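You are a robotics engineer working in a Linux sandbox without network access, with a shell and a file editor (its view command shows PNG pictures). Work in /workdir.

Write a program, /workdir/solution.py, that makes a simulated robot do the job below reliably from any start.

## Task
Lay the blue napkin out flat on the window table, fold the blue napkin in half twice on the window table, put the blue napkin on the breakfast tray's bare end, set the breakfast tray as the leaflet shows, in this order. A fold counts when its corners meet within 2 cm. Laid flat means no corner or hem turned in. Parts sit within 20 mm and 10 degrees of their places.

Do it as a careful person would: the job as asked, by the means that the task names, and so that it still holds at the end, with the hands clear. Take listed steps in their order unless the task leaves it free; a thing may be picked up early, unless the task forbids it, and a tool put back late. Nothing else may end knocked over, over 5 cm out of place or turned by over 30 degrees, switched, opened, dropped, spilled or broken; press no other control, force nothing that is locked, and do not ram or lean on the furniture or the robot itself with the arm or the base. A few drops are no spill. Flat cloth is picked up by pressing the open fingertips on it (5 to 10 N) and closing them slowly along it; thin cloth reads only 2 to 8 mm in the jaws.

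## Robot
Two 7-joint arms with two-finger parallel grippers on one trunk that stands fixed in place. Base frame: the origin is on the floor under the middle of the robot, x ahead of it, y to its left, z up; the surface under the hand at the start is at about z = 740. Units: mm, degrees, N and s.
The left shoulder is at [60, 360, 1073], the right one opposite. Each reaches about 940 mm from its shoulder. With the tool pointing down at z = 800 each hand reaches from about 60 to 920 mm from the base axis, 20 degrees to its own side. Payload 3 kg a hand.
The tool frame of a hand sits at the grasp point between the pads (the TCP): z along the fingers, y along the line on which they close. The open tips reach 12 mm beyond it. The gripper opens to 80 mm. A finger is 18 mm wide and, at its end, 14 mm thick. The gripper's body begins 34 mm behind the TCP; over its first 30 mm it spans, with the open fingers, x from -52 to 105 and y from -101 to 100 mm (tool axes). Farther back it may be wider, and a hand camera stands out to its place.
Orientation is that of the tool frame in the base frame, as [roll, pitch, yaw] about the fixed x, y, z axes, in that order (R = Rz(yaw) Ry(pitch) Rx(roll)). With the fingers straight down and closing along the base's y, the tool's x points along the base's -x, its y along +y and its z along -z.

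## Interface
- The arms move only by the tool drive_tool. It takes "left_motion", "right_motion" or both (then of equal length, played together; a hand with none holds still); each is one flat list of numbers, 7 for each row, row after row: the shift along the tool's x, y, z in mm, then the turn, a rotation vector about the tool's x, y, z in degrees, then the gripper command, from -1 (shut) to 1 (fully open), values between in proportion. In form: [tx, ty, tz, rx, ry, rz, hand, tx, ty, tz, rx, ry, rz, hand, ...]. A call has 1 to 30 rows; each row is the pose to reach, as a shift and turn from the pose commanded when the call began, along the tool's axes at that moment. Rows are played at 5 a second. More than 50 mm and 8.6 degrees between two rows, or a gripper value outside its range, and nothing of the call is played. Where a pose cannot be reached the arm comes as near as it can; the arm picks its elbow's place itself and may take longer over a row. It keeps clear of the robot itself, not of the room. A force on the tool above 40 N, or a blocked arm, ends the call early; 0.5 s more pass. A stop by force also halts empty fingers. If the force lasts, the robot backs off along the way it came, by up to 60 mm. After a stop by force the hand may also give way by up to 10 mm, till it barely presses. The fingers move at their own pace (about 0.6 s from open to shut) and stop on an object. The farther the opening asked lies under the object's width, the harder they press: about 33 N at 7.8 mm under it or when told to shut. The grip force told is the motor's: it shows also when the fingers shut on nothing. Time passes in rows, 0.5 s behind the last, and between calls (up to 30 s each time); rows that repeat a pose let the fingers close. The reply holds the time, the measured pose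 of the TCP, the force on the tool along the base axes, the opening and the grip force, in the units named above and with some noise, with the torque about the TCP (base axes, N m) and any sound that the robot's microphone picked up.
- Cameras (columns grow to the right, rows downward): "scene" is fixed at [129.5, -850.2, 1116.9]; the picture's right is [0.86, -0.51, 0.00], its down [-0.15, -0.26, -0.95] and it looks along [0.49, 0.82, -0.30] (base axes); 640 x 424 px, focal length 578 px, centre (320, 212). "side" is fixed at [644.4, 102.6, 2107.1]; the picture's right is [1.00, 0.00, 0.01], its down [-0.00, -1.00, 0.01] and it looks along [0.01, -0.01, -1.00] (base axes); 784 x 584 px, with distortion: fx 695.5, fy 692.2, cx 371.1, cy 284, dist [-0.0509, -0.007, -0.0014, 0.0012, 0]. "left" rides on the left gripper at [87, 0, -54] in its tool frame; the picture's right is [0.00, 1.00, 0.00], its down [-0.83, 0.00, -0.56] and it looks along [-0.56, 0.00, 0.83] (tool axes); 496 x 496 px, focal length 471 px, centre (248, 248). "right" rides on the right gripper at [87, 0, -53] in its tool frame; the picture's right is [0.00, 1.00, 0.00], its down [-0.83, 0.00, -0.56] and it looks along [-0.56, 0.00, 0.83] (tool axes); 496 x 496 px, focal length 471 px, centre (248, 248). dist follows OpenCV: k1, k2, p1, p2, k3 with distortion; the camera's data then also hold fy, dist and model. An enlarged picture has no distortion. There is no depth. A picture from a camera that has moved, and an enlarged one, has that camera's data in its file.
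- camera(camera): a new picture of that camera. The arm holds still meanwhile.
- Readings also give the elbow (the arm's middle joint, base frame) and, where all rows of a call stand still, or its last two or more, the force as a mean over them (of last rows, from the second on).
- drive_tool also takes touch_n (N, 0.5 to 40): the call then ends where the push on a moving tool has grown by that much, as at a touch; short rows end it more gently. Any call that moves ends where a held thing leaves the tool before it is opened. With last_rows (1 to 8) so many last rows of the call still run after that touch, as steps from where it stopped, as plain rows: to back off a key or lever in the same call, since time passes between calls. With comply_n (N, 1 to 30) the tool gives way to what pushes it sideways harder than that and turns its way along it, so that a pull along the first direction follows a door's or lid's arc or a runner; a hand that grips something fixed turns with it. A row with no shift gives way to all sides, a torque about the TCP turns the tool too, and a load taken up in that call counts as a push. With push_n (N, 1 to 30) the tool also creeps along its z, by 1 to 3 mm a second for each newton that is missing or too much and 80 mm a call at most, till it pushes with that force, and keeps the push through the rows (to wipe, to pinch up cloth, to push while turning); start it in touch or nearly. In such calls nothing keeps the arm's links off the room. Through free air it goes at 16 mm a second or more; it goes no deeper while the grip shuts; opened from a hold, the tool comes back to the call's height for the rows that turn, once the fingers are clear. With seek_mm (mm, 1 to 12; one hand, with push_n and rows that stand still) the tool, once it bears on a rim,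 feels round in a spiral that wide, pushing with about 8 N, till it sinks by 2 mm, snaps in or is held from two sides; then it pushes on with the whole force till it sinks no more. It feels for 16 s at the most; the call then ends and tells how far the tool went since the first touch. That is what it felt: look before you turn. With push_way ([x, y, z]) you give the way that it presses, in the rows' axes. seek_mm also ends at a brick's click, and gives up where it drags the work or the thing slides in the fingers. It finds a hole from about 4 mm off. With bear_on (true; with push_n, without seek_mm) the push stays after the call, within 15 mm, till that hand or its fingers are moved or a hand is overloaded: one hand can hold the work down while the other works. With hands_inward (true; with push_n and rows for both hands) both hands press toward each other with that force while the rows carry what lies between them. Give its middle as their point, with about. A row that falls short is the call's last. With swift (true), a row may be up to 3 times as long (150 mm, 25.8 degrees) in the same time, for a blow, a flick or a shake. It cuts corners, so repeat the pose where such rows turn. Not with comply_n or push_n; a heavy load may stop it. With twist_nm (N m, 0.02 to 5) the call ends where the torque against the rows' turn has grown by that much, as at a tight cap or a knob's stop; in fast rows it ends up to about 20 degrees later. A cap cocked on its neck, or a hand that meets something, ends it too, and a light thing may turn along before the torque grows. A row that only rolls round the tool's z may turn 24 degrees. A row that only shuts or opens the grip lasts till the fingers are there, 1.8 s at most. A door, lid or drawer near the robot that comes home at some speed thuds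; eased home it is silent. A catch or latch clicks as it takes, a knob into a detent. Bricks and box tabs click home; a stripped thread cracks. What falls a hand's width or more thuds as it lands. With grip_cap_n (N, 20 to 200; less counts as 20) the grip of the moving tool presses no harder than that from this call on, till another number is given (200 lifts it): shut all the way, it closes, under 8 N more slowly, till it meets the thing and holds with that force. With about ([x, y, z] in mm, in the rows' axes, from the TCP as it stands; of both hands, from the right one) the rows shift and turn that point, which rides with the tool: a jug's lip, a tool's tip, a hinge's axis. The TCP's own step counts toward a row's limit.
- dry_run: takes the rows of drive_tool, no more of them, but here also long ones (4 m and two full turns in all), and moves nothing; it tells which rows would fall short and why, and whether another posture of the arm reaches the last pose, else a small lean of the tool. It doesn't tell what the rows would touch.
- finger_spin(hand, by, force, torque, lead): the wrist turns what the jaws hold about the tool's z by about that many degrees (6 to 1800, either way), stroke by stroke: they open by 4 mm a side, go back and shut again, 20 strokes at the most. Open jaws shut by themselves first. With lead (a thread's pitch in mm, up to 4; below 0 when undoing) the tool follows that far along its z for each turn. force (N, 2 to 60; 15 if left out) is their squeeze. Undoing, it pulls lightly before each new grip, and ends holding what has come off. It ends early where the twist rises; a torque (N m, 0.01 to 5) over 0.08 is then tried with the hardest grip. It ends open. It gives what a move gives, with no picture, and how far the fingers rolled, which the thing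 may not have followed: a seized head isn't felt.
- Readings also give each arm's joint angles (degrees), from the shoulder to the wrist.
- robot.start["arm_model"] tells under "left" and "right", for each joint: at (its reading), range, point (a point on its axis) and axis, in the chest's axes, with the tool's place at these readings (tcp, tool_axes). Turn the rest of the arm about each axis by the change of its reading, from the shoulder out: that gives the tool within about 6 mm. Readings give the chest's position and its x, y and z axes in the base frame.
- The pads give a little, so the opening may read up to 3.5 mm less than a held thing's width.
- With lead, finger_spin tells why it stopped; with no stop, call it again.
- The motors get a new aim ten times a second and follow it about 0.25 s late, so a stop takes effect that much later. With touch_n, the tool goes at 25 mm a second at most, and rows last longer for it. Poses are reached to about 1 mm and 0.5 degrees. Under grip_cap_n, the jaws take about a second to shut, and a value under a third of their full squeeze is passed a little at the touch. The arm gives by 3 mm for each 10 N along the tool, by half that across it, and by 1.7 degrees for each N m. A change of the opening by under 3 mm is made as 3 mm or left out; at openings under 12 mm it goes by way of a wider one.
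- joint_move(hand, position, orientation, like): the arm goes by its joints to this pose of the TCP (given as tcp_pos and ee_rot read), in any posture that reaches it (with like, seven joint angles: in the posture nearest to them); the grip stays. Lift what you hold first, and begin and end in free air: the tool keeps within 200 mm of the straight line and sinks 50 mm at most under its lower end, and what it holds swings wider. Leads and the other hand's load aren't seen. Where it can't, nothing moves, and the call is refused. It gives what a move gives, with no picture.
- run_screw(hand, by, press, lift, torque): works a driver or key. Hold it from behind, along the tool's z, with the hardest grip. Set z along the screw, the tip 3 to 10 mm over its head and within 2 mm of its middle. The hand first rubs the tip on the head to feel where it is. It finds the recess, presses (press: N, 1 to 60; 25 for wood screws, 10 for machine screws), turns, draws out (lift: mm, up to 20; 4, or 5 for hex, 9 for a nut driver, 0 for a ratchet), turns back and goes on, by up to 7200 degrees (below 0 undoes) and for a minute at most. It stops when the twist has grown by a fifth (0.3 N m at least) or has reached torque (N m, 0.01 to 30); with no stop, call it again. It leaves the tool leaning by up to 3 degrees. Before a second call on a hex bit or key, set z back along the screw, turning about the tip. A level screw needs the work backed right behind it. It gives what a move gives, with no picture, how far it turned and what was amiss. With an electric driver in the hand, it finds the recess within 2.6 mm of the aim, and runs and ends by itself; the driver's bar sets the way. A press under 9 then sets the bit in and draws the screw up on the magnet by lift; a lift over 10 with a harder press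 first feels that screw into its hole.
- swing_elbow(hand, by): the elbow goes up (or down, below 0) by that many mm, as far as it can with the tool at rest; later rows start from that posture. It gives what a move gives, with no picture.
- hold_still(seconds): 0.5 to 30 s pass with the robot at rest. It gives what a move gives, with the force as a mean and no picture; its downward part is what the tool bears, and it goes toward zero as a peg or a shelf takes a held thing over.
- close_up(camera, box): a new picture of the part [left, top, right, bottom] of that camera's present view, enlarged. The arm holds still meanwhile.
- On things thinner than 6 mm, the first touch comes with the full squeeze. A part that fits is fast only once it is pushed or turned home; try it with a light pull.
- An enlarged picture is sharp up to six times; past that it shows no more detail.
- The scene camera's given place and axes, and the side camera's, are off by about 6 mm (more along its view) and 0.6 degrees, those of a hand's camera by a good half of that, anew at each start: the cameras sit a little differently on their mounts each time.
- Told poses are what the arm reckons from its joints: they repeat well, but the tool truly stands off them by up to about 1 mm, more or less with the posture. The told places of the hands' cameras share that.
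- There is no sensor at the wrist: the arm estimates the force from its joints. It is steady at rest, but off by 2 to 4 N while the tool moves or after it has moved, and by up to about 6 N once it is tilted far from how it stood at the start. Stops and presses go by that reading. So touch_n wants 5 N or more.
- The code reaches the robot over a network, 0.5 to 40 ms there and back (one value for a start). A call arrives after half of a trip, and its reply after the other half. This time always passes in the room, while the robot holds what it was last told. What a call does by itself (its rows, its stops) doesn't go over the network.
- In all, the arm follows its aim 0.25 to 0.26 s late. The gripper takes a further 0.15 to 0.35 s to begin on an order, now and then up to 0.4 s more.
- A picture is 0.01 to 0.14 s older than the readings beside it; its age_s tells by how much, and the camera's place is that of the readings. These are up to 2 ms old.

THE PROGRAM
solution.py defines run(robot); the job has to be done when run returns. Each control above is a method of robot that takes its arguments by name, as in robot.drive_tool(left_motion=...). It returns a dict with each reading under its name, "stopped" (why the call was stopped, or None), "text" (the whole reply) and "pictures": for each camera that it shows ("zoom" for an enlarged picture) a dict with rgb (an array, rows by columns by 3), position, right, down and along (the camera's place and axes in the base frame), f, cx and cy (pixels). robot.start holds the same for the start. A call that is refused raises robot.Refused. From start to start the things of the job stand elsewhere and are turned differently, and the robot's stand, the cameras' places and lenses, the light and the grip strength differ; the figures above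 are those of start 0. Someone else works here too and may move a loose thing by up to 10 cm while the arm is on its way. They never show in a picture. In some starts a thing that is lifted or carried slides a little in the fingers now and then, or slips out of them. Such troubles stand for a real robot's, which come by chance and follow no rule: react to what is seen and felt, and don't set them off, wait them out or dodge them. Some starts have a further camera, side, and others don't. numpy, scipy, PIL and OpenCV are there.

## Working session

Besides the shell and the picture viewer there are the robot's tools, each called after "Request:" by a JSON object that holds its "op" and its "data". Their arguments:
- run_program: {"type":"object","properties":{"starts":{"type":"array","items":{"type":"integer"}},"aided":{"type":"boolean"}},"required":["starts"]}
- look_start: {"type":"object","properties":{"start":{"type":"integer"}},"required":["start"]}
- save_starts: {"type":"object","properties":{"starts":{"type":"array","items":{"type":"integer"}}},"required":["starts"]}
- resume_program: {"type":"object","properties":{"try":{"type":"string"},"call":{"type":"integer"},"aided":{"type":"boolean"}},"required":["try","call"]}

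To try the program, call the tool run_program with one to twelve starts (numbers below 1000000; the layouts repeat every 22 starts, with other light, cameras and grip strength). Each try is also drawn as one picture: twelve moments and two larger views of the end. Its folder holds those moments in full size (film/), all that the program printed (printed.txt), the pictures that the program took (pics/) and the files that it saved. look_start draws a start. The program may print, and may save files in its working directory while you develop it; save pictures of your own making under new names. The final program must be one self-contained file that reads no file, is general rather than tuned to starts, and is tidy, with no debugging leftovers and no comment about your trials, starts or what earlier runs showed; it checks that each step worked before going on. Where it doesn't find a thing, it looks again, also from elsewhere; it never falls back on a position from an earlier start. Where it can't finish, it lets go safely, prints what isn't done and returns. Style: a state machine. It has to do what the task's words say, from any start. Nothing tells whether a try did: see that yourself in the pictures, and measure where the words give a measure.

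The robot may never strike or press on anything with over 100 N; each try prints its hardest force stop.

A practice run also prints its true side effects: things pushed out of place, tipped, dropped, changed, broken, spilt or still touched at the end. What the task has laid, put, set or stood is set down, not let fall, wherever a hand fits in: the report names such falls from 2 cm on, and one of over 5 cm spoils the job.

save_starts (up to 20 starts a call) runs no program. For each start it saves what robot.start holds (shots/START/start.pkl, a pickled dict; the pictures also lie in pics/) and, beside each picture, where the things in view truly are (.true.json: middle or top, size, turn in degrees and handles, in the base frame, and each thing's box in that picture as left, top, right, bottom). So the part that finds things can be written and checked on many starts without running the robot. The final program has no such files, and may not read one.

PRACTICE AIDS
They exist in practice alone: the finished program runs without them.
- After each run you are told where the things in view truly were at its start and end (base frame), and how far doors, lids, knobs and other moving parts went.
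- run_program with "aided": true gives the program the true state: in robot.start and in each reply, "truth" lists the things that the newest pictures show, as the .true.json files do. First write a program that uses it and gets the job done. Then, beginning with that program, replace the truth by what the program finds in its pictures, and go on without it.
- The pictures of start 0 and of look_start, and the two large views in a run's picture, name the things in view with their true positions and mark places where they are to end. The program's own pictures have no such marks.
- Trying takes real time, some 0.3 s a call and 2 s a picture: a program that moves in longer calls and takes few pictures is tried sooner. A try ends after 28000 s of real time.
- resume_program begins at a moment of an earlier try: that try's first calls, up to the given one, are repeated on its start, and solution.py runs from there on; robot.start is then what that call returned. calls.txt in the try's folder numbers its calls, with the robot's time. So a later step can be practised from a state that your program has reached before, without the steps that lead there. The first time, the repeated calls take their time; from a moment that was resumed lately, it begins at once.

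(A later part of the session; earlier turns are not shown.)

```bash
cd /workdir && cat src/a_base.py src/b_arms.py; cat dev/mk.py dev/harness.py dev/e16.py
```

```text
import itertools
from collections import Counter, namedtuple
from functools import cached_property

import cv2
import numpy as np
from scipy import ndimage, optimize
from scipy.spatial import distance
from scipy.spatial.transform import Rotation

HANDS = ("left", "right")
SIDE = {"left": 1.0, "right": -1.0}
OTHER = {"left": "right", "right": "left"}
TABLE = 740.0


class Setback(Exception):
    """A step has not come out as it should."""


# ---------------------------------------------------------------- geometry

def vec(*values):
    return np.array(values, float)


def norm(v):
    return float(np.linalg.norm(v))


def unit(v):
    return np.asarray(v, float) / max(norm(v), 1e-9)


def units(vectors):
    return vectors / (np.linalg.norm(vectors, axis=-1, keepdims=True) + 1e-9)


def heading(degrees):
    return vec(np.cos(np.radians(degrees)), np.sin(np.radians(degrees)))


def azimuth(v):
    return float(np.degrees(np.arctan2(v[1], v[0])))


def across(v):
    return vec(-v[1], v[0])


def wrap(angle, period=360.0):
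    return (angle + period / 2) % period - period / 2


def at(xy, z):
    return vec(xy[0], xy[1], z)


def ramp(values, low, high):
    return np.clip((values - low) / (high - low), 0, 1)


def ring(xy, radius, z, count=16):
    angles = np.linspace(0, 2 * np.pi, count, endpoint=False)
    return np.c_[xy[0] + radius * np.cos(angles), xy[1] + radius * np.sin(angles), np.full(count, z)]


def block(xs, ys, zs):
    return np.array(list(itertools.product(xs, ys, zs)), float)


def spin(degrees):
    c, s = heading(degrees)
    return np.array([(c, -s, 0), (s, c, 0), (0, 0, 1)])


def slope(direction):
    """The angle of a unit vector from the vertical, as a horizontal vector."""
    return unit(direction[:2]) * np.degrees(np.arccos(np.clip(direction[2], -1, 1)))


class Pose:
    """A hand pose: the fingers point down, roll by `yaw` about the vertical (0: they
    close along y, the camera is on the robot's side) and then lean by |lean| degrees
    toward the horizontal direction `lean`."""

    DOWN = np.diag([-1.0, 1.0, -1.0])

    def __init__(self, p, yaw=0.0, lean=(0.0, 0.0)):
        self.p = np.array(p, float)
        self.yaw = float(yaw)
        self.lean = np.array(lean, float)

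    @staticmethod
    def swing(lean):
        return Rotation.from_rotvec([lean[1], -lean[0], 0.0], degrees=True).as_matrix()

    @classmethod
    def from_axes(cls, p, axes, near_yaw):
        lean = -slope(-axes[:, 2])
        yaw = azimuth(-(cls.swing(lean).T @ axes)[:, 0])
        return cls(p, near_yaw + wrap(yaw - near_yaw), lean)

    @cached_property
    def axes(self):
        return self.swing(self.lean) @ spin(self.yaw) @ self.DOWN

    def carry(self, points):
        """Points of the tool frame in the base frame."""
        return self.p + points @ self.axes.T

    def moved(self, shift):
        return Pose(self.p + shift, self.yaw, self.lean)

    def raised(self, height):
        return self.moved(vec(0, 0, height))

    def placed(self, p):
        return Pose(p, self.yaw, self.lean)

    def toward(self, other, t):
        return Pose(self.p + (other.p - self.p) * t, self.yaw + (other.yaw - self.yaw) * t,
                    self.lean + (other.lean - self.lean) * t)


def climb(score, start, steps, rounds=5, count=150):
    """The arguments near `start` with the highest score, by a narrowing random search
    that begins with the rows of `steps` as its strides."""
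    random = np.random.default_rng(0)
    offset, scatter = np.zeros(len(steps)), np.eye(len(steps))
    for size in [4 * count] + [count] * (rounds - 1):
        tries = np.vstack([offset, random.multivariate_normal(offset, scatter, size)])
        scores = score(start + tries @ steps)
        leaders = tries[np.argsort(-scores)[:count // 10]]
        scatter = 0.25 * scatter + 0.75 * np.cov(leaders.T)
        offset = leaders[0]
    return start + offset @ steps, float(scores.max())


# ---------------------------------------------------------------- pictures

def disc(radius):
    return cv2.getStructuringElement(cv2.MORPH_ELLIPSE, (2 * radius + 1, 2 * radius + 1))


def lookup(image, pixels):
    return cv2.remap(image, np.ascontiguousarray(pixels, np.float32), None, cv2.INTER_LINEAR)


def largest_patch(mask):
    labels, _ = ndimage.label(mask)
    return labels == 1 + np.argmax(np.bincount(labels.ravel(), minlength=2)[1:])


class View:
    """A picture, the model of the camera that took it, and its colours and edges."""

    def __init__(self, picture, shift=0.0):
        self.rgb = picture["rgb"]
        self.origin = np.array(picture["position"], float) + shift
        self.axes = np.array([picture["right"], picture["down"], picture["along"]], float)
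        self.focal = float(picture["f"])
        self.centre = vec(picture["cx"], picture["cy"]) - 0.5
        self.size = vec(self.rgb.shape[1], self.rgb.shape[0])
        self.free = np.ones(self.rgb.shape[:2], np.float32)
        red, green, blue = cv2.split(np.log(cv2.GaussianBlur(self.rgb.astype(np.float32), (0, 0), 0.7) + 6))
        warm, pale = red - green, green - blue
        self.colours = {
            "yellow": ramp(pale - warm, 0.18, 0.36),
            "brown": ramp(warm, 0.2, 0.3) * ramp(pale, 0.3, 0.42) * ramp(pale - warm, 0.42, 0.28),
            "white": ramp(np.abs(warm + pale), 0.44, 0.24),
            "blue": ramp(-warm - pale, -0.05, 0.2),
            "red": ramp(warm - pale, 0.0, 0.1),
            "cork": ramp(pale - warm, 0.0, 0.1),
        }
        self.channels = cv2.merge([(red + green + blue) / 3, 1.5 * warm, 1.5 * pale])
        self.fields = {}

    def pixels(self, points):
        local = (np.asarray(points, float) - self.origin) @ self.axes.T
        return local[..., :2] / np.maximum(local[..., 2:], 1.0) * self.focal + self.centre

    def scale(self, point):
        """Pixels to the millimetre at that point."""
        return self.focal / norm(point - self.origin)

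    def hide(self, body):
        """Leaves out the part of the picture that a convex body (a cloud of points) covers."""
        if ((body - self.origin) @ self.axes[2]).min() > 20:
            cv2.fillConvexPoly(self.free, cv2.convexHull(self.pixels(body).astype(np.int32)), 0.0)

    def field(self, blur):
        """Each pixel's edge direction, as a doubled angle, scaled to 1 on the crest of an edge."""
        if blur not in self.fields:
            smooth = cv2.GaussianBlur(self.channels, (0, 0), 0.7)
            du, dv = (cv2.Sobel(smooth, cv2.CV_32F, *order) / 8 for order in ((1, 0), (0, 1)))
            crest = cv2.dilate((du * du + dv * dv).sum(2), disc(2)) + 0.02 ** 2
            field = cv2.merge([(du * du - dv * dv).sum(2) / crest, (2 * du * dv).sum(2) / crest])
            self.fields[blur] = cv2.GaussianBlur(field, (0, 0), blur) * np.float32(np.hypot(1, blur))
        return self.fields[blur]

    def edge_match(self, points, normals, blur):
        """How well each row of outline points lies on edges of the picture. The normals are
        those of the planes through the camera that touch the outline there."""
        pixels = self.pixels(points)
        u, v = np.moveaxis(units(normals @ self.axes[:2].T), -1, 0)
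        field, free = lookup(self.field(blur), pixels), lookup(self.free, pixels) * normals.any(-1)
        match = field[..., 0] * (u * u - v * v) + field[..., 1] * 2 * u * v
        return (match * free).sum(1) / np.maximum(free.sum(1), 0.5 * free.shape[1])

    def colour_match(self, points, colour):
        pixels = self.pixels(points)
        free = lookup(self.free, pixels)
        return (lookup(self.colours[colour], pixels) * free).sum(1) / np.maximum(free.sum(1), 0.4 * free.shape[1])


class TopView:
    """A picture redrawn as seen from above on a level surface; rows run along x, columns along y."""

    def __init__(self, view, low, high, z, cell=1.0):
        self.low, self.cell = np.array(low, float), cell
        self.xy = np.moveaxis(np.mgrid[low[0]:high[0]:cell, low[1]:high[1]:cell], 0, -1)
        self.pixels = view.pixels(np.dstack([self.xy, np.full(self.xy.shape[:2], z)]))
        self.seen = self.sample(view.free) > 0.99

    def sample(self, image):
        return lookup(image, self.pixels)

    def value(self, grid, xy):
        index = (np.atleast_2d(xy) - self.low) / self.cell
        return ndimage.map_coordinates(grid.astype(np.float32), np.moveaxis(index, -1, 0), order=0)


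# ---------------------------------------------------------------- arms

FINGER_EDGE = np.array([(7.2, 13, 11.2), (7.2, 0, 11.2), (5.3, 0, 12.2), (2.0, 0, 12.6), (1.7, 0, 10.7), (-2.5, 0, 12.6),
                        (-6.3, 0, 12.2), (-8.5, 0, 10.7), (-9.6, 0, 8.8), (-9.9, 0, 6.1), (-6.6, 0, 2.2),
                        (-9.2, 0, 1.6), (-9.0, 0, -5.2)])
HAND_BODY = np.vstack([block((-26, -13, 0, 13, 26), np.linspace(-102, 102, 15), (-34,)),
                       block((-33, 33), np.linspace(-102, 102, 15), (-46, -70)),
                       block((-52,), (-15, 15), (-42, -70)),
                       [(x, y, z) for x, z in ((50, -50), (70, -50), (80, -43), (90, -36), (98, -47), (105, -57), (84, -72))
                        for y in (-22, 0, 22)]])


def finger(opening, side, margin=0.0):
    """Points on a finger, in the tool frame."""
    wide = (-10 - margin, 0, 10 + margin)
    return np.vstack([block(wide, side * (opening / 2 + vec(-margin, thick + margin)), (z,))
                      for z, thick in ((12 + margin, 14), (0, 16), (-12, 20), (-24, 24), (-34, 27))])


class Arms:
    """Both arms: readings, reach and smooth moves through waypoints."""

    WRIST_BACK, WRIST_ASIDE, STRETCH = 207.0, 88.0, 703.0
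    UPPER_ARM, FOREARM = 326.0, 393.0
    ROW_TURN = 8.0
    ROLL_RANGE = (-112.0, 202.0)

    def __init__(self, robot):
        self.robot = robot
        self.now = dict(robot.start)
        self.shoulder = {h: vec(60, 360 * SIDE[h], 1073) for h in HANDS}
        for hand, model in robot.start.get("arm_model", {}).items():
            self.shoulder[hand] = vec(*model["point"][0]) + robot.start["chest position"]
        self.mount_error = {h: np.zeros(3) for h in HANDS}
        self.finger_views = {h: [] for h in HANDS}
        self.opening = {h: 0.0 if self.now[h + "_grip_force"] > 5 else self.width(h) for h in HANDS}

    def call(self, control, **arguments):
        reply = getattr(self.robot, control)(**arguments)
        self.now.update(reply)
        return reply

    def look(self, hand, area=None):
        """A picture of the hand's camera; with `area`, one enlarged to the box around these points."""
        pose = self.pose(hand)
        shift = pose.axes @ self.mount_error[hand]
        view = View(self.call("camera", camera=hand)["pictures"][hand], shift)
        if area is not None:
            pixels = np.clip(view.pixels(area), 0, view.size)
            box = [int(n) for n in (*pixels.min(0), *pixels.max(0))]
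            if min(box[2] - box[0], box[3] - box[1]) > 60:
                view = View(self.call("close_up", camera=hand, box=box)["pictures"]["zoom"], shift)
        for side in (-1, 1):
            view.hide(pose.carry(finger(self.width(hand), side, 1.5)))
        return view

    def calibrate(self, hand):
        """Finds how far the camera sits off its told place, from where it sees the open fingertips."""
        pose = self.pose(hand)
        self.finger_views[hand].append((View(self.call("camera", camera=hand)["pictures"][hand]), pose))
        pieces = [(a + (b - a) * t + vec(0, self.width(hand) / 2, 0), b - a) for a, b in zip(FINGER_EDGE, FINGER_EDGE[1:])
                  for t in np.arange(0.5, norm(b - a)) / norm(b - a)]
        points, tangents = (np.vstack([part, part * (1, -1, 1)]) for part in map(np.array, zip(*pieces)))

        def score(errors, blur):
            total = 0
            for view, seen_from in self.finger_views[hand]:
                edge = seen_from.carry(points - errors[:, None])
                total += view.edge_match(edge, np.cross(edge - view.origin, tangents @ seen_from.axes.T), blur)
            return total / len(self.finger_views[hand])

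        error = np.zeros(3)
        for blur, stride in ((6, 3.5), (2, 1.2), (0.7, 0.4)):
            error, match = climb(lambda errors: score(errors, blur), error, np.eye(3) * stride, rounds=7, count=200)
        if match > 0.3:
            self.mount_error[hand] = error
        return match

    def width(self, hand):
        return float(self.now[hand + "_width"])

    def force(self, hand):
        return np.array(self.now[hand + "_force"], float)

    def bearing(self, hand, p):
        return azimuth(p[:2] - self.shoulder[hand][:2])

    def pose(self, hand):
        p = np.array(self.now[hand + "_tcp_pos"], float)
        axes = Rotation.from_euler("xyz", self.now[hand + "_ee_rot"], degrees=True).as_matrix()
        wrist_roll = self.now[hand + "_joint angles"][6]
        return Pose.from_axes(p, axes, self.bearing(hand, p) + SIDE[hand] * wrist_roll)

    def stretch(self, hand, pose):
        """The distance from shoulder to wrist that the pose asks for."""
        fingers = pose.axes[:, 2]
        arm = pose.p - self.WRIST_BACK * fingers - self.shoulder[hand]
        along = arm @ fingers
        return float(np.hypot(along, norm(arm - along * fingers) - self.WRIST_ASIDE))

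    def can_roll(self, hand, pose):
        roll = SIDE[hand] * (self.bearing(hand, pose.p) - pose.yaw)
        return self.ROLL_RANGE[0] <= roll <= self.ROLL_RANGE[1]

    def reachable(self, hand, pose):
        return self.stretch(hand, pose) <= self.STRETCH and self.can_roll(hand, pose)

    def forearm(self, hand, pose):
        """Points in the forearm, with the elbow up, and in its bulge on the inner side of the wrist."""
        fingers = pose.axes[:, 2]
        back = self.shoulder[hand] - pose.p + self.WRIST_BACK * fingers
        back -= self.WRIST_ASIDE * unit(back - (back @ fingers) * fingers)
        bend = np.arccos(np.clip((self.FOREARM ** 2 + back @ back - self.UPPER_ARM ** 2) / (2 * self.FOREARM * norm(back)), -1, 1))
        way = np.cos(bend) * unit(back) + np.sin(bend) * unit(vec(0, 0, 1) - unit(back)[2] * unit(back))
        bulge = at(across(unit(back[:2])), 0) * 60 * SIDE[hand]
        return self.shoulder[hand] - back + np.vstack([bulge, np.outer((60, 120, 180), way)])

    def apart(self, left, right):
        """Whether the hands, with their wrists and forearms, have room beside each other in these poses."""
        wrists = [pose.p - np.outer((150, 200, 250), pose.axes[:, 2]) for pose in (left, right)]
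        bodies = [pose.carry(HAND_BODY) for pose in (left, right)]
        limbs = [np.vstack([wrist, self.forearm(hand, pose)]) for wrist, hand, pose in zip(wrists, HANDS, (left, right))]
        gaps = ((wrists, 195), (limbs, 154), (bodies, 25), ((wrists[0], bodies[1]), 95), ((wrists[1], bodies[0]), 95))
        return all(distance.cdist(*parts).min() > least for parts, least in gaps)

    def within_reach(self, hand, pose):
        """The pose, leant outward as far as the arm needs to get there."""
        outward = heading(self.bearing(hand, pose.p))

        def leant(angle):
            return Pose(pose.p, pose.yaw, pose.lean + outward * angle)

        def excess(angle):
            return self.stretch(hand, leant(angle)) - self.STRETCH - 3

        if excess(0) <= 0:
            return pose
        most = max(5.0, 55.0 - pose.lean @ outward)
        return leant(optimize.brentq(excess, 0, most, xtol=0.05) if excess(most) < 0 else most)

    def rows_along(self, routes, speed, ease):
        """Cuts the routes into rows of bounded length; the hands pass their waypoints together."""
        hands = list(routes)
        fine = {h: [self.pose(h)] for h in hands}
        last = {h: fine[h][0] for h in hands}
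        for leg in range(max(len(route) for route in routes.values())):
            ends = {h: routes[h][min(leg, len(routes[h]) - 1)] for h in hands}
            count = 1 + int(max(max(norm(ends[h].p - last[h].p) / 8, abs(ends[h].yaw - last[h].yaw) / 2,
                                    norm(ends[h].lean - last[h].lean) / 2) for h in hands))
            for h in hands:
                fine[h] += [self.within_reach(h, last[h].toward(ends[h], (i + 1) / count))
                            for i in range(count)]
            last = ends
        cost = np.max([[max(norm(b.p - a.p) / (speed / 5),
                            (abs(b.yaw - a.yaw) ** 2 + norm(b.lean - a.lean) ** 2) ** 0.5 / (self.ROW_TURN - 0.8))
                        for a, b in zip(fine[h], fine[h][1:])] for h in hands], 0)
        done = np.concatenate([[0], np.cumsum(cost + 1e-9)])
        count = max(1, int(np.ceil(done[-1])) + ease)
        index = np.arange(count)
        weights = np.minimum(1, np.minimum(index + 1, count - index) / (ease + 1))
        while weights.sum() < done[-1]:
            weights = np.insert(weights, len(weights) // 2, 1.0)
        marks = np.interp(np.cumsum(weights) / weights.sum() * done[-1], done, np.arange(len(done)))
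        lower = np.minimum(marks.astype(int), len(done) - 2)
        return {h: [fine[h][i].toward(fine[h][i + 1], m - i) for i, m in zip(lower, marks)] for h in hands}

    def play(self, rows, openings, **options):
        """Plays poses and openings row by row; gives the reason of an early stop, if any."""
        count = len(next(iter(rows.values())))
        for first in range(0, count, 30):
            motions = {}
            for hand, poses in rows.items():
                here = self.pose(hand)
                numbers = []
                for pose, opening in zip(poses[first:first + 30], openings[hand][first:first + 30]):
                    turn = Rotation.from_matrix(here.axes.T @ pose.axes).as_rotvec(degrees=True)
                    numbers += [*(here.axes.T @ (pose.p - here.p)), *turn, np.clip(opening / 40 - 1, -1, 1)]
                    self.opening[hand] = opening
                motions[hand + "_motion"] = [float(n) for n in numbers]
            reply = self.call("drive_tool", **motions, **options)
            if reply["stopped"]:
                return reply["stopped"]
            if any(norm(self.pose(hand).p - poses[:first + 30][-1].p) > 30 for hand, poses in rows.items()):
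                return "an arm has fallen short"
        return None

    def move(self, routes, speed=220.0, ease=1, opening=None, dwell=0, **options):
        """Moves one or both hands through their waypoints. `opening` maps a hand to the
        width that it takes on the way."""
        rows = self.rows_along(routes, speed, ease)
        rows = {h: poses + poses[-1:] * dwell for h, poses in rows.items()}
        openings = {h: [(opening or {}).get(h, self.opening[h])] * len(rows[h]) for h in rows}
        return self.play(rows, openings, **options)

    def twisted(self, hand):
        """Whether the arm has left the posture that the reach model assumes."""
        joints = self.now[hand + "_joint angles"]
        return abs(joints[2]) > 60 or abs(joints[4]) > 90 or joints[5] < 0

    def swing(self, hand, pose, level=False):
        """Takes an empty hand to the pose by its joints, with the elbow up and the wrist in its
        usual posture or, for level fingers, turned over. Tells whether it has got there so."""
        turn = -SIDE[hand] * self.bearing(hand, pose.p - self.WRIST_BACK * pose.axes[:, 2])
        like = (turn - 5, 35, 10, 140, -135, 70, 85) if level else (turn, 0, 0, 115, 0, 65, SIDE[hand] * pose.yaw + turn)
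        try:
            self.call("joint_move", hand=hand, position=pose.p.tolist(), like=[float(angle) for angle in like],
                      orientation=Rotation.from_matrix(pose.axes).as_euler("xyz", degrees=True).tolist())
        except self.robot.Refused as refusal:
            log('  REFUSED', hand, refusal, hands(), I(self.now[hand + "_joint angles"])) #D
            return False
        joints = self.now[hand + "_joint angles"]
        return not level or (-165 < joints[4] < -85 and 35 < joints[6] < 125)

    def grip(self, hands, widths, **options):
        """Steps the jaws of the given hands through the widths, standing still."""
        rows = {h: [self.pose(h)] * len(widths) for h in hands}
        return self.play(rows, {h: list(widths) for h in hands}, **options)
import sys
parts=sys.argv[1].split(',')
s=''.join(f"exec(compile(open('/workdir/src/{p}.py').read(),'{p}','exec'))\n" for p in parts)
s+="".join(f"exec(compile(open('/workdir/dev/{p}.py').read(),'{p}','exec'))\n" for p in ['harness']+sys.argv[2:])
open('/workdir/solution.py','w').write(s)
import os,pickle,time
_f=open('log.txt','a'); _A=[None]; _n=[0]; _T={}
START=int(os.getcwd().split('start')[-1]) if 'start' in os.getcwd() else 0
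I=lambda v:' '.join(str(int(round(x))) for x in np.ravel(v))
TN={'bowl':'coffee bowl','egg cup':'egg cup','egg':'boiled egg','butter pot':'butter pot','lid':'butter pot lid'}
def show(t):
    if t is None: return 'none'
    s=f"{t.shape.name}[{I(t.place)} t{norm(t.tilt):.0f} s{t.score:.2f}"; tr=_T.get(TN.get(t.shape.name))
    if tr: s+=f" err {' '.join(f'{x:.1f}' for x in t.at_height(t.shape.height/2)-tr['centre'])} T{tr['tilt']}"
    return s+']'
_same=[None,0]
def log(*a):
    if a[0]=='SETBACK':
        key=(str(a[1]),round(_A[0].now['clock']/3)); _same[:]=key,(_same[1]+1 if key==_same[0] else 0)
        if _same[1]>2: raise SystemExit('stuck')
    b=_A[0]; print(f"#{_n[0]} {b.now['clock']:.0f}s",*a,file=_f,flush=True)
def hands():
    b=_A[0]; return ' '.join(f"{h[0].upper()}[{I(b.pose(h).p)}|{b.pose(h).yaw:.0f}] w{b.width(h)} fz{b.force(h)[2]:.0f}" for h in HANDS)
def cloth():
    n=_T.get('blue napkin'); return ('| '+', '.join(I(c) for c in n['own_corners'])+f" open {n['lies_open']}") if n else ''
def true_corners(): return np.array(_T['blue napkin']['own_corners'],float)
def save(name,rgb): cv2.imwrite(f'{name}{_n[0]:03d}.png',np.ascontiguousarray(rgb[...,::-1]))
_fixed={}
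def zoom(P,half,c='scene'):
    b=_A[0]
    if c not in _fixed: _fixed[c]=(b.robot.start.get('pictures') or {}).get(c) or b.call('camera',camera=c)['pictures'][c]
    k=View(_fixed[c]); u=k.pixels(P); r=half*k.scale(np.array(P,float)); W,H=k.size
    try: b.call('close_up',camera=c,box=[int(v) for v in[max(0,u[0]-r),max(0,u[1]-r),min(W,u[0]+r),min(H,u[1]+r)]])
    except b.robot.Refused: pass
_call=Arms.call; _init=Arms.__init__
def init(s,robot):
    _init(s,robot); _A[0]=s
    for t in robot.start.get('truth') or []: _T[t['name']]=t
def call(s,control,**a):
    r=_call(s,control,**a); _n[0]+=1
    for t in r.get('truth') or []: _T[t['name']]=t
    if r.get('stopped') and 'as much as was asked' not in r['stopped']: log('  STOP',r['stopped'],hands())
    if control=='drive_tool':
        extra=[l for l in r['text'].split('\n') if not l.startswith(('clock','left_','right_','chest','left joints','right joints','stopped','stops so far'))]
        if extra: log('  NOTE',extra)
    for k,p in (r.get('pictures') or {}).items():
        pickle.dump(dict(pic=p,truth=list(_T.values()),cam=a.get('camera'),mount=dict(s.mount_error),now={k:v for k,v in s.now.items() if k not in('pictures','truth','arm_model','text')}),open(f'p{_n[0]:03d}_{k}.pkl','wb'))
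    return r
Arms.call=call; Arms.__init__=init
def keep(o,v):
    im=o.sample(v.rgb); im[~o.seen]//=3; im[o.mask&~ndimage.binary_erosion(o.mask)]=(255,0,0); save('o',im)
def gaps():
    if 'blue napkin' not in _T: return ''
    c=true_corners(); return I(sorted(norm(c[i]-c[j]) for i in range(4) for j in range(i)))
def sheet_text(s): return f"size {I(s.size)} span {I(s.span)} sides {I(s.sides)} diag {I(s.diagonals)} cuts {I(s.cuts)} dent {s.dent:.0f} c {I(s.centre)} a{azimuth(s.along):.0f} flat {s.is_flat()} gaps {gaps()}"
LIMIT=260
def dev_stop(job,name):
    return name in('take_hem','take_corner') and job.arms.now['clock']>LIMIT
def restore(robot,rundir):
    """A Job whose survey is taken from an earlier run's pictures."""
    import glob
    job=Job(robot); w=job.place; a=job.arms
    fn=f'/workdir/runs/{rundir}/survey.pkl'
    if not os.path.exists(fn):
        fs=sorted(glob.glob(f'/workdir/runs/{rundir}/p*.pkl')); ds=[pickle.load(open(f,'rb')) for f in fs[:10]]
        k=[i for i,d in enumerate(ds) if d['cam']=='right'][2]-1
        d=ds[k]; a.mount_error=d['mount']
        def view(d,h):
            ax=Rotation.from_euler('xyz',d['now'][h+'_ee_rot'],degrees=True).as_matrix(); return View(d['pic'],ax@d['mount'][h])
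        v=view(d,'left'); w.tray=Tray(v); w.middle,w.far=w.tray.low[1]-200,w.tray.high[0]+35; w.edge=float([l for l in open(f'/workdir/runs/{rundir}/log.txt') if 'survey edge' in l][0].split()[4]); v=view([x for x,f in zip(ds,fs) if 'zoom' in f][0],'right')
        th=tell_apart([s.search(v,w.zones()[0].low,w.zones()[0].high,TABLE+6) for s in (BOWL,CUP,EGG,POT,LID)])
        pickle.dump((d['mount'],w.tray.__dict__,w.edge,w.middle,w.far,{s.name:(t.state,t.score) for s,t in th.items()}),open(fn,'wb'))
    a.mount_error,td,w.edge,w.middle,w.far,th=pickle.load(open(fn,'rb'))
    w.tray=Tray.__new__(Tray); w.tray.__dict__.update(td)
    w.things={s:Thing(s,*th[s.name]) for s in (BOWL,CUP,EGG,POT,LID) if s.name in th}
    job.recovery=job.release_napkin
    return job
def variant():
    """Pops the next line of dev/queue.txt."""
    L=open('/workdir/dev/queue.txt').read().strip().split('\n'); open('/workdir/dev/queue.txt','w').write('\n'.join(L[1:]))
    print('variant',L[0]); return eval(L[0])
def rel():
    c=true_corners(); return ' '.join('(%d %d %d)'%tuple(q-at(c.mean(0),741)) for q in c)
def look(d,tag,tray=False):
    o=d.tray_view() if tray else d.overview(); s=Sheet(o); log(tag,sheet_text(s),cloth()); return s
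def sides():
    c=true_corners(); o=np.argsort(c[:,0]); near,far=o[:2],o[2:]
    return near[np.argsort(-c[near,1])], far[np.argsort(-c[far,1])]
def dev_stop(job,name): return (name in('take_hem','take_corner') and job.arms.now['clock']>900) or job.arms.now['clock']>1800
```

```bash
cd /workdir && cat src/c_cloth.py; cat dev/sub.py
```

```text
# ---------------------------------------------------------------- seeing the napkin

CLOTH = 325.0
Spot = namedtuple("Spot", "point inward")


class Hem(namedtuple("Hem", "left right inward")):
    """A straight stretch of the napkin's rim; its ends are named as seen from the robot."""

    @property
    def length(self):
        return norm(self.left - self.right)


class Outline(TopView):
    """The napkin's outline on a level surface."""

    def __init__(self, view, low, high, z):
        super().__init__(view, low, high, z)
        smooth = cv2.GaussianBlur(view.rgb.astype(np.float32), (0, 0), 0.8)
        self.blueness = self.sample((smooth[..., 2] - smooth[..., 0]) / (smooth.sum(2) + 30))
        values = self.blueness[self.seen]
        if (values > 0.08).sum() < 1500 or (values < 0).sum() < 1500:
            raise Setback("the napkin is not in sight")
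        level = np.clip((np.percentile(values[values > 0.08], 70) + np.median(values[values < 0])) / 2, 0.01, 0.09)
        blue = cv2.morphologyEx(((self.blueness > level) & self.seen).astype(np.uint8), cv2.MORPH_OPEN, disc(2))
        joined = cv2.morphologyEx(np.pad(blue, 20), cv2.MORPH_CLOSE, disc(15))[20:-20, 20:-20]
        self.mask = ndimage.binary_fill_holes(largest_patch(joined))
        self.points = self.xy[self.mask]
        if len(self.points) < 2500:
            raise Setback("the napkin is not in sight")
        self.contour = cv2.findContours(self.mask.astype(np.uint8), cv2.RETR_EXTERNAL, cv2.CHAIN_APPROX_NONE)[0][0]
        self.rim = self.contour[:, 0, ::-1] + self.low
        clear = cv2.erode(np.pad(self.seen.astype(np.uint8), 1), disc(4))[1:-1, 1:-1]
        self.sure = self.value(clear, self.rim) > 0

    def wedge(self, tip, radius=24.0):
        """The outline's angle at a point of its rim, and the direction into the cloth."""
        offsets = self.points - tip
        near = offsets[np.hypot(*offsets.T) < radius]
        return 360 * len(near) / (np.pi * radius ** 2), unit(near.mean(0) if len(near) else offsets.mean(0))

    def spot(self, point, radius=24.0):
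        return Spot(point, self.wedge(point, radius)[1])

    def tips(self):
        """The outline's tips, those most like a corner first."""
        kernel = disc(22).astype(np.float32)
        share = cv2.filter2D(self.mask.astype(np.float32), -1, kernel / kernel.sum(), borderType=cv2.BORDER_CONSTANT)
        rim = self.rim[self.sure]
        angles, found = 360 * self.value(share, rim), []
        for i in np.argsort(angles):
            if angles[i] < 150 and all(norm(rim[i] - rim[j]) > 35 for j in found):
                found.append(i)
        return [self.spot(rim[i]) for i in sorted(found, key=lambda i: abs(angles[i] - 75))]

    def hems(self):
        """The straight stretches of the rim that run with the napkin's stripes, the longest first."""
        slopes = (cv2.Sobel(self.blueness, cv2.CV_32F, 0, 1) + 1j * cv2.Sobel(self.blueness, cv2.CV_32F, 1, 0))[self.mask]
        vertices = cv2.approxPolyDP(self.contour, 5, True)[:, 0, ::-1] + self.low
        found = []
        for a, b in zip(vertices, np.roll(vertices, -1, 0)):
            if norm(b - a) < 70:
                continue
            run = np.array([a, (a + b) / 2, b])
            for _ in range(2):
                middle = run.mean(0)
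                along = np.linalg.svd(run - middle, full_matrices=False)[2][0]
                beside = np.abs((self.rim - middle) @ across(along))
                start = np.argmin(np.hypot(*(self.rim - middle).T))
                order = np.roll(np.arange(len(beside)), -start)
                close = (beside < 9)[order] & self.sure[order]
                run = self.rim[order[np.minimum.accumulate(close) | np.minimum.accumulate(close[::-1])[::-1]]]
                if len(run) < 50:
                    break
            else:
                inward = across(along) * np.sign(self.wedge(self.rim[start])[1] @ across(along))
                along = across(inward) * (1 if inward[0] > 0 else -1)
                reach, inset = (run - middle) @ along, (run - middle) @ inward
                depth, place = (self.points - middle) @ inward, (self.points - middle) @ along
                band = slopes[(depth > 8) & (depth < 70) & (place > reach.min() + 8) & (place < reach.max() - 8)]
                band = band / complex(*along)
                with_stripes = (band ** 4 / (np.abs(band) ** 2 + 1e-9)).real.sum() / ((np.abs(band) ** 2).sum() + 1e-9)
                if with_stripes > 0.45:
                    found.append(Hem(run[np.argmax(reach - 0.5 * inset)], run[np.argmin(reach + 0.5 * inset)], inward))
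        found.sort(key=lambda hem: -hem.length)
        return [hem for i, hem in enumerate(found) if all(hem.inward @ other.inward < 0.95 for other in found[:i])]


class Sheet:
    """The rectangle that the napkin covers: `along` is its axis nearest to x, `size` its usual
    extents along and across that axis and `span` its greatest."""

    def __init__(self, outline):
        box = cv2.boxPoints(cv2.minAreaRect(outline.points.astype(np.float32))).astype(float)
        self.along = heading(wrap(azimuth(box[1] - box[0]), 90))
        self.axes = np.array([self.along, across(self.along)])
        self.local = outline.points @ self.axes.T
        self.bounds = np.array([self.extent(axis, self.local) for axis in (0, 1)])
        self.centre, self.size = self.bounds.mean(1) @ self.axes, self.bounds[:, 1] - self.bounds[:, 0] + 1
        self.span = np.ptp(self.local, axis=0) + 1
        self.whole = bool(outline.sure.mean() > 0.98)
        rim = outline.rim @ self.axes.T
        self.dent = float(np.minimum(rim - self.bounds[:, 0], self.bounds[:, 1] - rim).min(1).max())
        ways = np.array([(-1, -1), (1, -1), (1, 1), (-1, 1)])
        corners = [outline.points[np.argmax(self.local @ way)] for way in ways]
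        self.corners = self.centre + (ways * self.size / 2) @ self.axes
        self.cuts = vec(*((self.corners[i] - corners[i]) @ unit(ways[i] @ self.axes) for i in range(4)))
        self.sides = [norm(corners[i] - corners[i - 1]) for i in range(4)]
        self.diagonals = [norm(corners[i] - corners[i + 2]) for i in range(2)]

    @staticmethod
    def extent(axis, local):
        """Where most lines of points along that axis begin and end."""
        lines = np.round(local[:, 1 - axis]).astype(int)
        return vec(*(np.median(extreme(local[:, axis], lines, np.unique(lines))) for extreme in (ndimage.minimum, ndimage.maximum)))

    def is_flat(self):
        return (self.whole and self.size.min() > CLOTH - 10 and min(self.sides) > CLOTH - 20 and self.dent < 14
                and self.cuts.max() < 9.5 and np.ptp(self.diagonals) < 22)

    def is_strip(self):
        """Whether it is folded once, hem on hem."""
        short, long = np.argsort(self.size)
        return (-12 < self.size[short] - CLOTH / 2 < 6 and self.size[long] > CLOTH - 15 and self.cuts.max() < 9
                and self.span[short] < CLOTH / 2 + 15 and self.span[long] < CLOTH + 22)

    def is_square(self):
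        """Whether it is folded twice, with no layer turned in or standing out."""
        return (self.size.min() > CLOTH / 2 - 12 and self.size.sum() < CLOTH + 16 and self.span.max() < CLOTH / 2 + 19
                and self.cuts.max() < 7.5 and self.dent < 8 and np.ptp(self.diagonals) < 9.5)
def sub(f,a,b):
    f='/workdir/src/'+{'a':'a_base','b':'b_arms','c':'c_cloth','d':'d_parts','e':'e_table','f':'f_drape','h':'h_job'}[f]+'.py'
    s=open(f).read(); assert s.count(a)==1,(f,a,s.count(a)); open(f,'w').write(s.replace(a,b))
def between(f,a,b,new):
    f='/workdir/src/'+{'a':'a_base','b':'b_arms','c':'c_cloth','d':'d_parts','e':'e_table','f':'f_drape','h':'h_job'}[f]+'.py'
    s=open(f).read(); assert s.count(a)==1,(f,a,s.count(a)); i=s.index(a); j=s.index(b,i); open(f,'w').write(s[:i]+new+s[j:])
```

```bash
cd /workdir && sed -n 1,260p src/f_drape.py
```

```text
# ---------------------------------------------------------------- handling the napkin

class Pair:
    """Both hands as they hold the napkin, to be moved as one."""

    def __init__(self, arms, slack):
        self.poses = {hand: arms.pose(hand) for hand in HANDS}
        left, right = (self.poses[hand].p for hand in HANDS)
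        self.middle, self.span = (left + right) / 2, norm(left - right) - slack
        self.angle = 90 + wrap(azimuth(left - right) - 90)

    def station(self, middle, angle=90.0, lean=0.0):
        """Their poses about a new middle, with the line between them turned to `angle`."""
        spread = heading(angle) * min(16.0, max(0.0, 270 - self.span) / 4)
        return {hand: Pose(middle + at(heading(angle) * SIDE[hand] * self.span / 2, 0), pose.yaw + angle - self.angle,
                           vec(lean, 0) - SIDE[hand] * spread) for hand, pose in self.poses.items()}

    def swing(self, height, middle, angle=90.0, lean=0.0):
        """The stations that rise to `height` over the table and then lead to that middle and angle."""
        start = at(self.middle, TABLE + height)
        return [self.station(start + (middle - start) * t, self.angle + (angle - self.angle) * t, lean * t)
                for t in np.linspace(0, 1, 7)]


class Clamp:
    """One hand or both as they hold the napkin's near hem by its faces, the cameras outward. The
    fingers point well to the outside of the forearm, so that the wrist turns over the same way each time."""

    OVERHANG = 27.0

    def __init__(self, place, hands, width):
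        self.half = (width / 2 - 15) * (len(hands) - 1)
        play = 0.35 * max(0.0, CLOTH - width)
        self.origin = vec(place.edge, place.lane - np.clip(place.lane, -play, play), TABLE)
        forearms = {hand: place.arms.bearing(hand, self.point(-220, SIDE[hand] * self.half)) for hand in hands}
        self.inward = {hand: np.clip(-SIDE[hand] * forearms[hand] - 28, -17, 6 * (0 < self.half < 100)) for hand in hands}

    def point(self, x, y):
        return self.origin[:2] + (x, y)

    def station(self, x, z, tilt, outward=0.0):
        """Their poses `x` from the table's edge and `z` over its top, the fingers tilted ahead by `tilt`."""
        poses = {}
        for hand, inward in self.inward.items():
            upright = Pose((0, 0, 0), -90 * SIDE[hand], (0, SIDE[hand] * (outward - inward)))
            p = self.origin + (x - abs(inward) / 8, SIDE[hand] * self.half, z)
            poses[hand] = Pose.from_axes(p, Pose.swing((tilt, 0)) @ upright.axes, upright.yaw)
        return poses


class Draper:
    """Pinches, lays out, folds and carries the napkin."""

    PRESS = 8.0
    JAWS, INSET = 48.0, 11.0
    PINCHES = ((JAWS, 0, PRESS), (34, 0, 10), (44, 30, 10), (44, -30, 10))

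    def __init__(self, workplace):
        self.place, self.arms = workplace, workplace.arms
        self.misses = []

    def point(self, x, y, z):
        """A point given from the table's front edge, the middle of its free part and its top."""
        return vec(self.place.edge + x, self.place.lane + y, TABLE + z)

    def look(self, hand):
        """A picture with the crockery left out."""
        view = self.arms.look(hand)
        for thing in self.place.others():
            view.hide(thing.place + (1.25 if thing.shape is BOWL else 1.1) * (thing.points() - thing.place))
        return view

    def outline(self, hand, z=TABLE + 1):
        place, view = self.place, self.look(hand)
        outline = Outline(view, (place.edge - 3, place.middle - 270), (place.far + 30, place.tray.high[1] + 20), z)
        keep(outline, view) #D
        return outline

    def overview(self):
        """The napkin's outline, seen from over the free part of the table or else from over the tray."""
        self.place.withdraw(*HANDS, left=Pose(self.point(15, 10, 380)))
        try:
            outline = self.outline("left")
            if not self.place.tray.covers(outline.points.mean(0)):
                return outline
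        except Setback:
            pass
        return self.tray_view()

    def tray_view(self):
        self.place.withdraw(*HANDS)
        return self.outline("left", Tray.FLOOR + 3)

    def watch(self):
        """The right hand's view of what trails from the left hand."""
        self.place.withdraw("right", right=Pose(self.point(15, -30, 360)))
        return self.outline("right")

    def stances(self, hand, point, closing, opening, turn=0.0):
        """The poses, best first and with their costs, in which level fingertips close along `closing`
        at the point, and from which the hand can still turn by `turn` degrees."""
        arms, place, found = self.arms, self.place, []
        bearing = arms.bearing(hand, point)
        for yaw, slant in itertools.product(azimuth(closing) + np.arange(-450, 451, 180), np.arange(-40, 41, 4)):
            pose = Pose(at(point, place.floor(point) + 15), yaw, heading(yaw) * slant)
            pressed = pose.moved(6 * pose.axes[:, 2])
            if arms.reachable(hand, pressed) and all(arms.can_roll(hand, Pose(pose.p, yaw + turn + play)) for play in (-15, 15)):
                room = place.clearance(pose, np.linspace(0, opening, 3), place.others())
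                if room > 4:
                    roll = abs(yaw + turn / 2 - bearing + 45 * SIDE[hand])
                    found.append((max(0, 14 - room) ** 2 / 14 + 0.005 * slant ** 2 + 0.01 * roll, pose))
        return sorted(found, key=lambda choice: choice[0])

    def best_pair(self, lefts, rights):
        """The cheapest of the stances of both hands that keep clear of each other, or None."""
        for (_, left), (_, right) in sorted(itertools.product(lefts, rights), key=lambda pair: pair[0][0] + pair[1][0]):
            if self.arms.apart(left, right):
                return {"left": left, "right": right}
        return None

    def touch_down(self, poses, opening, force):
        arms = self.arms
        self.place.approach({hand: pose.raised(50) for hand, pose in poses.items()}, opening)
        arms.move({hand: [pose] for hand, pose in poses.items()}, speed=150)
        if any(norm(arms.pose(hand).p - pose.p) > 9 for hand, pose in poses.items()):
            raise Setback("a hand has not come down on the napkin")
        for rows in (4, 3):
            arms.grip(list(poses), [opening] * rows, push_n=force)
            if min(arms.force(hand)[2] for hand in poses) > force - 2:
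                break

    def pinch(self, poses, opening, toward=None, force=PRESS):
        """Presses the open fingertips on the cloth and shuts them; with `toward`, the finger on that
        side stays where it is. Tells whether all the hands hold cloth."""
        arms = self.arms
        self.touch_down(poses, opening, force)
        widths = np.linspace(opening, 0, 5)[1:]
        shifts = {hand: at(toward[hand], 0) if toward else np.zeros(3) for hand in poses}
        rows = {hand: [arms.pose(hand).moved(shifts[hand] * (opening - width) / 2) for width in widths] for hand in poses}
        arms.play(rows, {hand: list(widths) for hand in poses}, push_n=force)
        arms.move({hand: [arms.pose(hand).raised(25)] for hand in poses}, speed=120, ease=0)
        log('pinched', opening, hands(), cloth()) #D
        return self.holds(*poses)

    def holds(self, *hands):
        return all(self.arms.opening[hand] == 0 and self.arms.width(hand) > 0.6 for hand in hands)

    def carry(self, stations, speed=200.0, ease=1, dwell=0):
        """Takes the napkin through the stations, each a pose for every hand that holds it."""
        arms, hands = self.arms, list(stations[0])
        rows = arms.rows_along({hand: [station[hand] for station in stations] for hand in hands}, speed, ease)
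        rows = {hand: poses + poses[-1:] * dwell for hand, poses in rows.items()}
        for _ in range(3):
            stop = arms.play(rows, {hand: [0] * len(rows[hand]) for hand in hands})
            if not self.holds(*hands):
                raise Setback("the napkin has slipped out")
            if not stop:
                return
            reached = np.argmin([norm(pose.p - arms.pose(hands[0]).p) for pose in rows[hands[0]]])
            rows = {hand: poses[reached:] for hand, poses in rows.items()}
        raise Setback(f"the napkin has not come along: {stop}")

    def let_go(self, *hands, opening=40):
        self.arms.grip(hands, [opening / 2, opening])
        self.arms.move({hand: [self.arms.pose(hand).raised(60)] for hand in hands})

    def put_down(self):
        """Lays down whatever the hands still hold, on the free part of the table."""
        arms, holder = self.arms, next((hand for hand in HANDS if self.holds(hand)), None)
        if holder is None:
            return
        here = arms.pose(holder)
        if here.p[2] < TABLE + 60 and here.p[0] > self.place.edge + 20:
            self.let_go(*HANDS)
            return
        arms.grip([OTHER[holder]], [40])
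        self.place.withdraw(OTHER[holder])
        route = [Pose(self.point(320, 85 * SIDE[holder], 45), -30 * SIDE[holder])]
        if here.p[0] < self.place.edge + 200:
            route = [Pose(at(here.p + (20, 0, 0), TABLE + 420), here.yaw, (0, 10 * SIDE[holder])), Pose(self.point(40, 0, 400), route[0].yaw)] + route
        arms.move({holder: route})
        self.let_go(holder)

    def pinch_point(self, spot, opening=JAWS):
        return spot.point + spot.inward * (self.INSET + opening / 2)

    def pinch_rim(self, hand, spots, turn=0.0):
        """Pinches the rim at the first of the spots that the hand can get at, in a way that has not
        missed there before; gives that spot, or None after a miss."""
        for spot, (way, (opening, skew, force)) in itertools.product(spots, enumerate(self.PINCHES)):
            if any(way == missed_way and norm(spot.point - missed) < 25 for missed_way, missed in self.misses):
                continue
            skewed = Spot(spot.point + spot.inward * abs(skew) / 6, heading(azimuth(spot.inward) + skew))
            for _, pose in self.stances(hand, self.pinch_point(skewed, opening), skewed.inward, opening, turn):
                if self.arms.apart(**{hand: pose, OTHER[hand]: self.arms.pose(OTHER[hand])}):
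                    held = self.pinch({hand: pose}, opening, {hand: skewed.inward}, force)
                    self.misses = [] if held else self.misses + [(way, spot.point)]
                    return spot if held else None
        self.misses = []
        raise Setback("no place on the napkin's rim can be pinched")

    def draw_out(self):
        """Hangs the napkin from the left hand and draws it over the table's edge, so that a corner trails."""
        self.place.withdraw("right")
        here = self.arms.pose("left")
        route = [here.raised(100), Pose(self.point(95, 0, 470), (here.yaw - 90) / 2, (15, -10)),
                 Pose(self.point(-75, -20, 455), -90), Pose(self.point(-75, -20, 290), -90),
                 Pose(self.point(135, 0, 270), -70), Pose(self.point(326, 215, 135), -40, (10, -25))]
        self.carry([{"left": pose} for pose in route[:2]], ease=2)
        self.carry([{"left": pose} for pose in route[2:]])

    def trailing_tip(self, outline):
        """The point of the outline farthest from the left hand, and its distance."""
        held = self.arms.pose("left").p
        offsets = outline.points - held[:2]
        tip = outline.points[np.argmax(np.hypot(*offsets.T) * (offsets @ vec(0.6, 0.8) < 0))]
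        return tip, norm(at(tip, TABLE) - held)

    def side_spots(self, outline, tip):
        """Spots on the hems that run from the trailing corner, those farthest up first."""
        held = self.arms.pose("left").p[:2]
        right_side, choices = -across(unit(held - tip)), []
        for hem in outline.hems():
            start, end = sorted((hem.left, hem.right), key=lambda point: norm(point - tip))
            along = unit(end - start)
            if norm(start - tip) < 35:
                choices += [(reach + 40 * (along @ right_side > 0), Spot(start + along * reach + hem.inward * 10, -along))
                            for reach in np.arange(hem.length - 5, 85, -30)]
        rim = outline.rim[outline.sure]
        for point in rim[np.abs(np.hypot(*(rim - tip).T) - 75) < 0.7]:
            aside, inward = (point - tip) @ right_side, outline.spot(point, 18).inward
            back = across(inward) * np.sign(across(inward) @ (tip - point))
            choices.append((abs(aside) + 15 * (aside > 0), Spot(point + inward * 11 - back * 33, back)))
        return [spot for _, spot in sorted(choices, key=lambda choice: -choice[0]) if spot.point[0] > self.place.edge + 20]

    def open_up(self):
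        """Draws the napkin over the table's edge with both hands and lets go with the right, so that
        a neighbour of the corner in the left hand trails."""
        arms, pair = self.arms, Pair(self.arms, slack=8)
        self.carry(pair.swing(130, self.point(60, 0, 310)), ease=2, dwell=1)
        end = pair.station(self.point(296, 0, 75), lean=15)
        self.carry([pair.station(self.point(x, 0, z)) for x, z in ((-45, 300), (-45, 80), (110, 75))] + [end], 180)
        log('opened', hands(), cloth()) #D
        arms.grip(["right"], [20, 40])
        left = Pose(end["left"].p + vec(5, 20, 35), end["left"].yaw, (10, -28))
        arms.move({"right": [arms.pose("right").raised(70)], "left": [left]})

    def neighbour_spots(self, outline):
        """The tips that may be corners next to the one in the left hand, the likeliest first."""
        held = self.arms.pose("left").p
        tips = [(abs(norm(at(tip.point, TABLE) - held) - 285), tip) for tip in outline.tips()
                if tip.point[0] < held[0] - 110 and outline.wedge(tip.point)[0] < 130]
        log('neighbours', [(I(t.point), round(norm(at(t.point, TABLE) - held))) for _, t in tips]) #D
        return [tip for miss, tip in sorted(tips, key=lambda choice: choice[0]) if miss < 60]

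    def take_hem(self, outline, hem):
        """Pinches both ends of the near or the far hem, at a corner along its diagonal if that can be
        done; tells whether the hands can get at them."""
```

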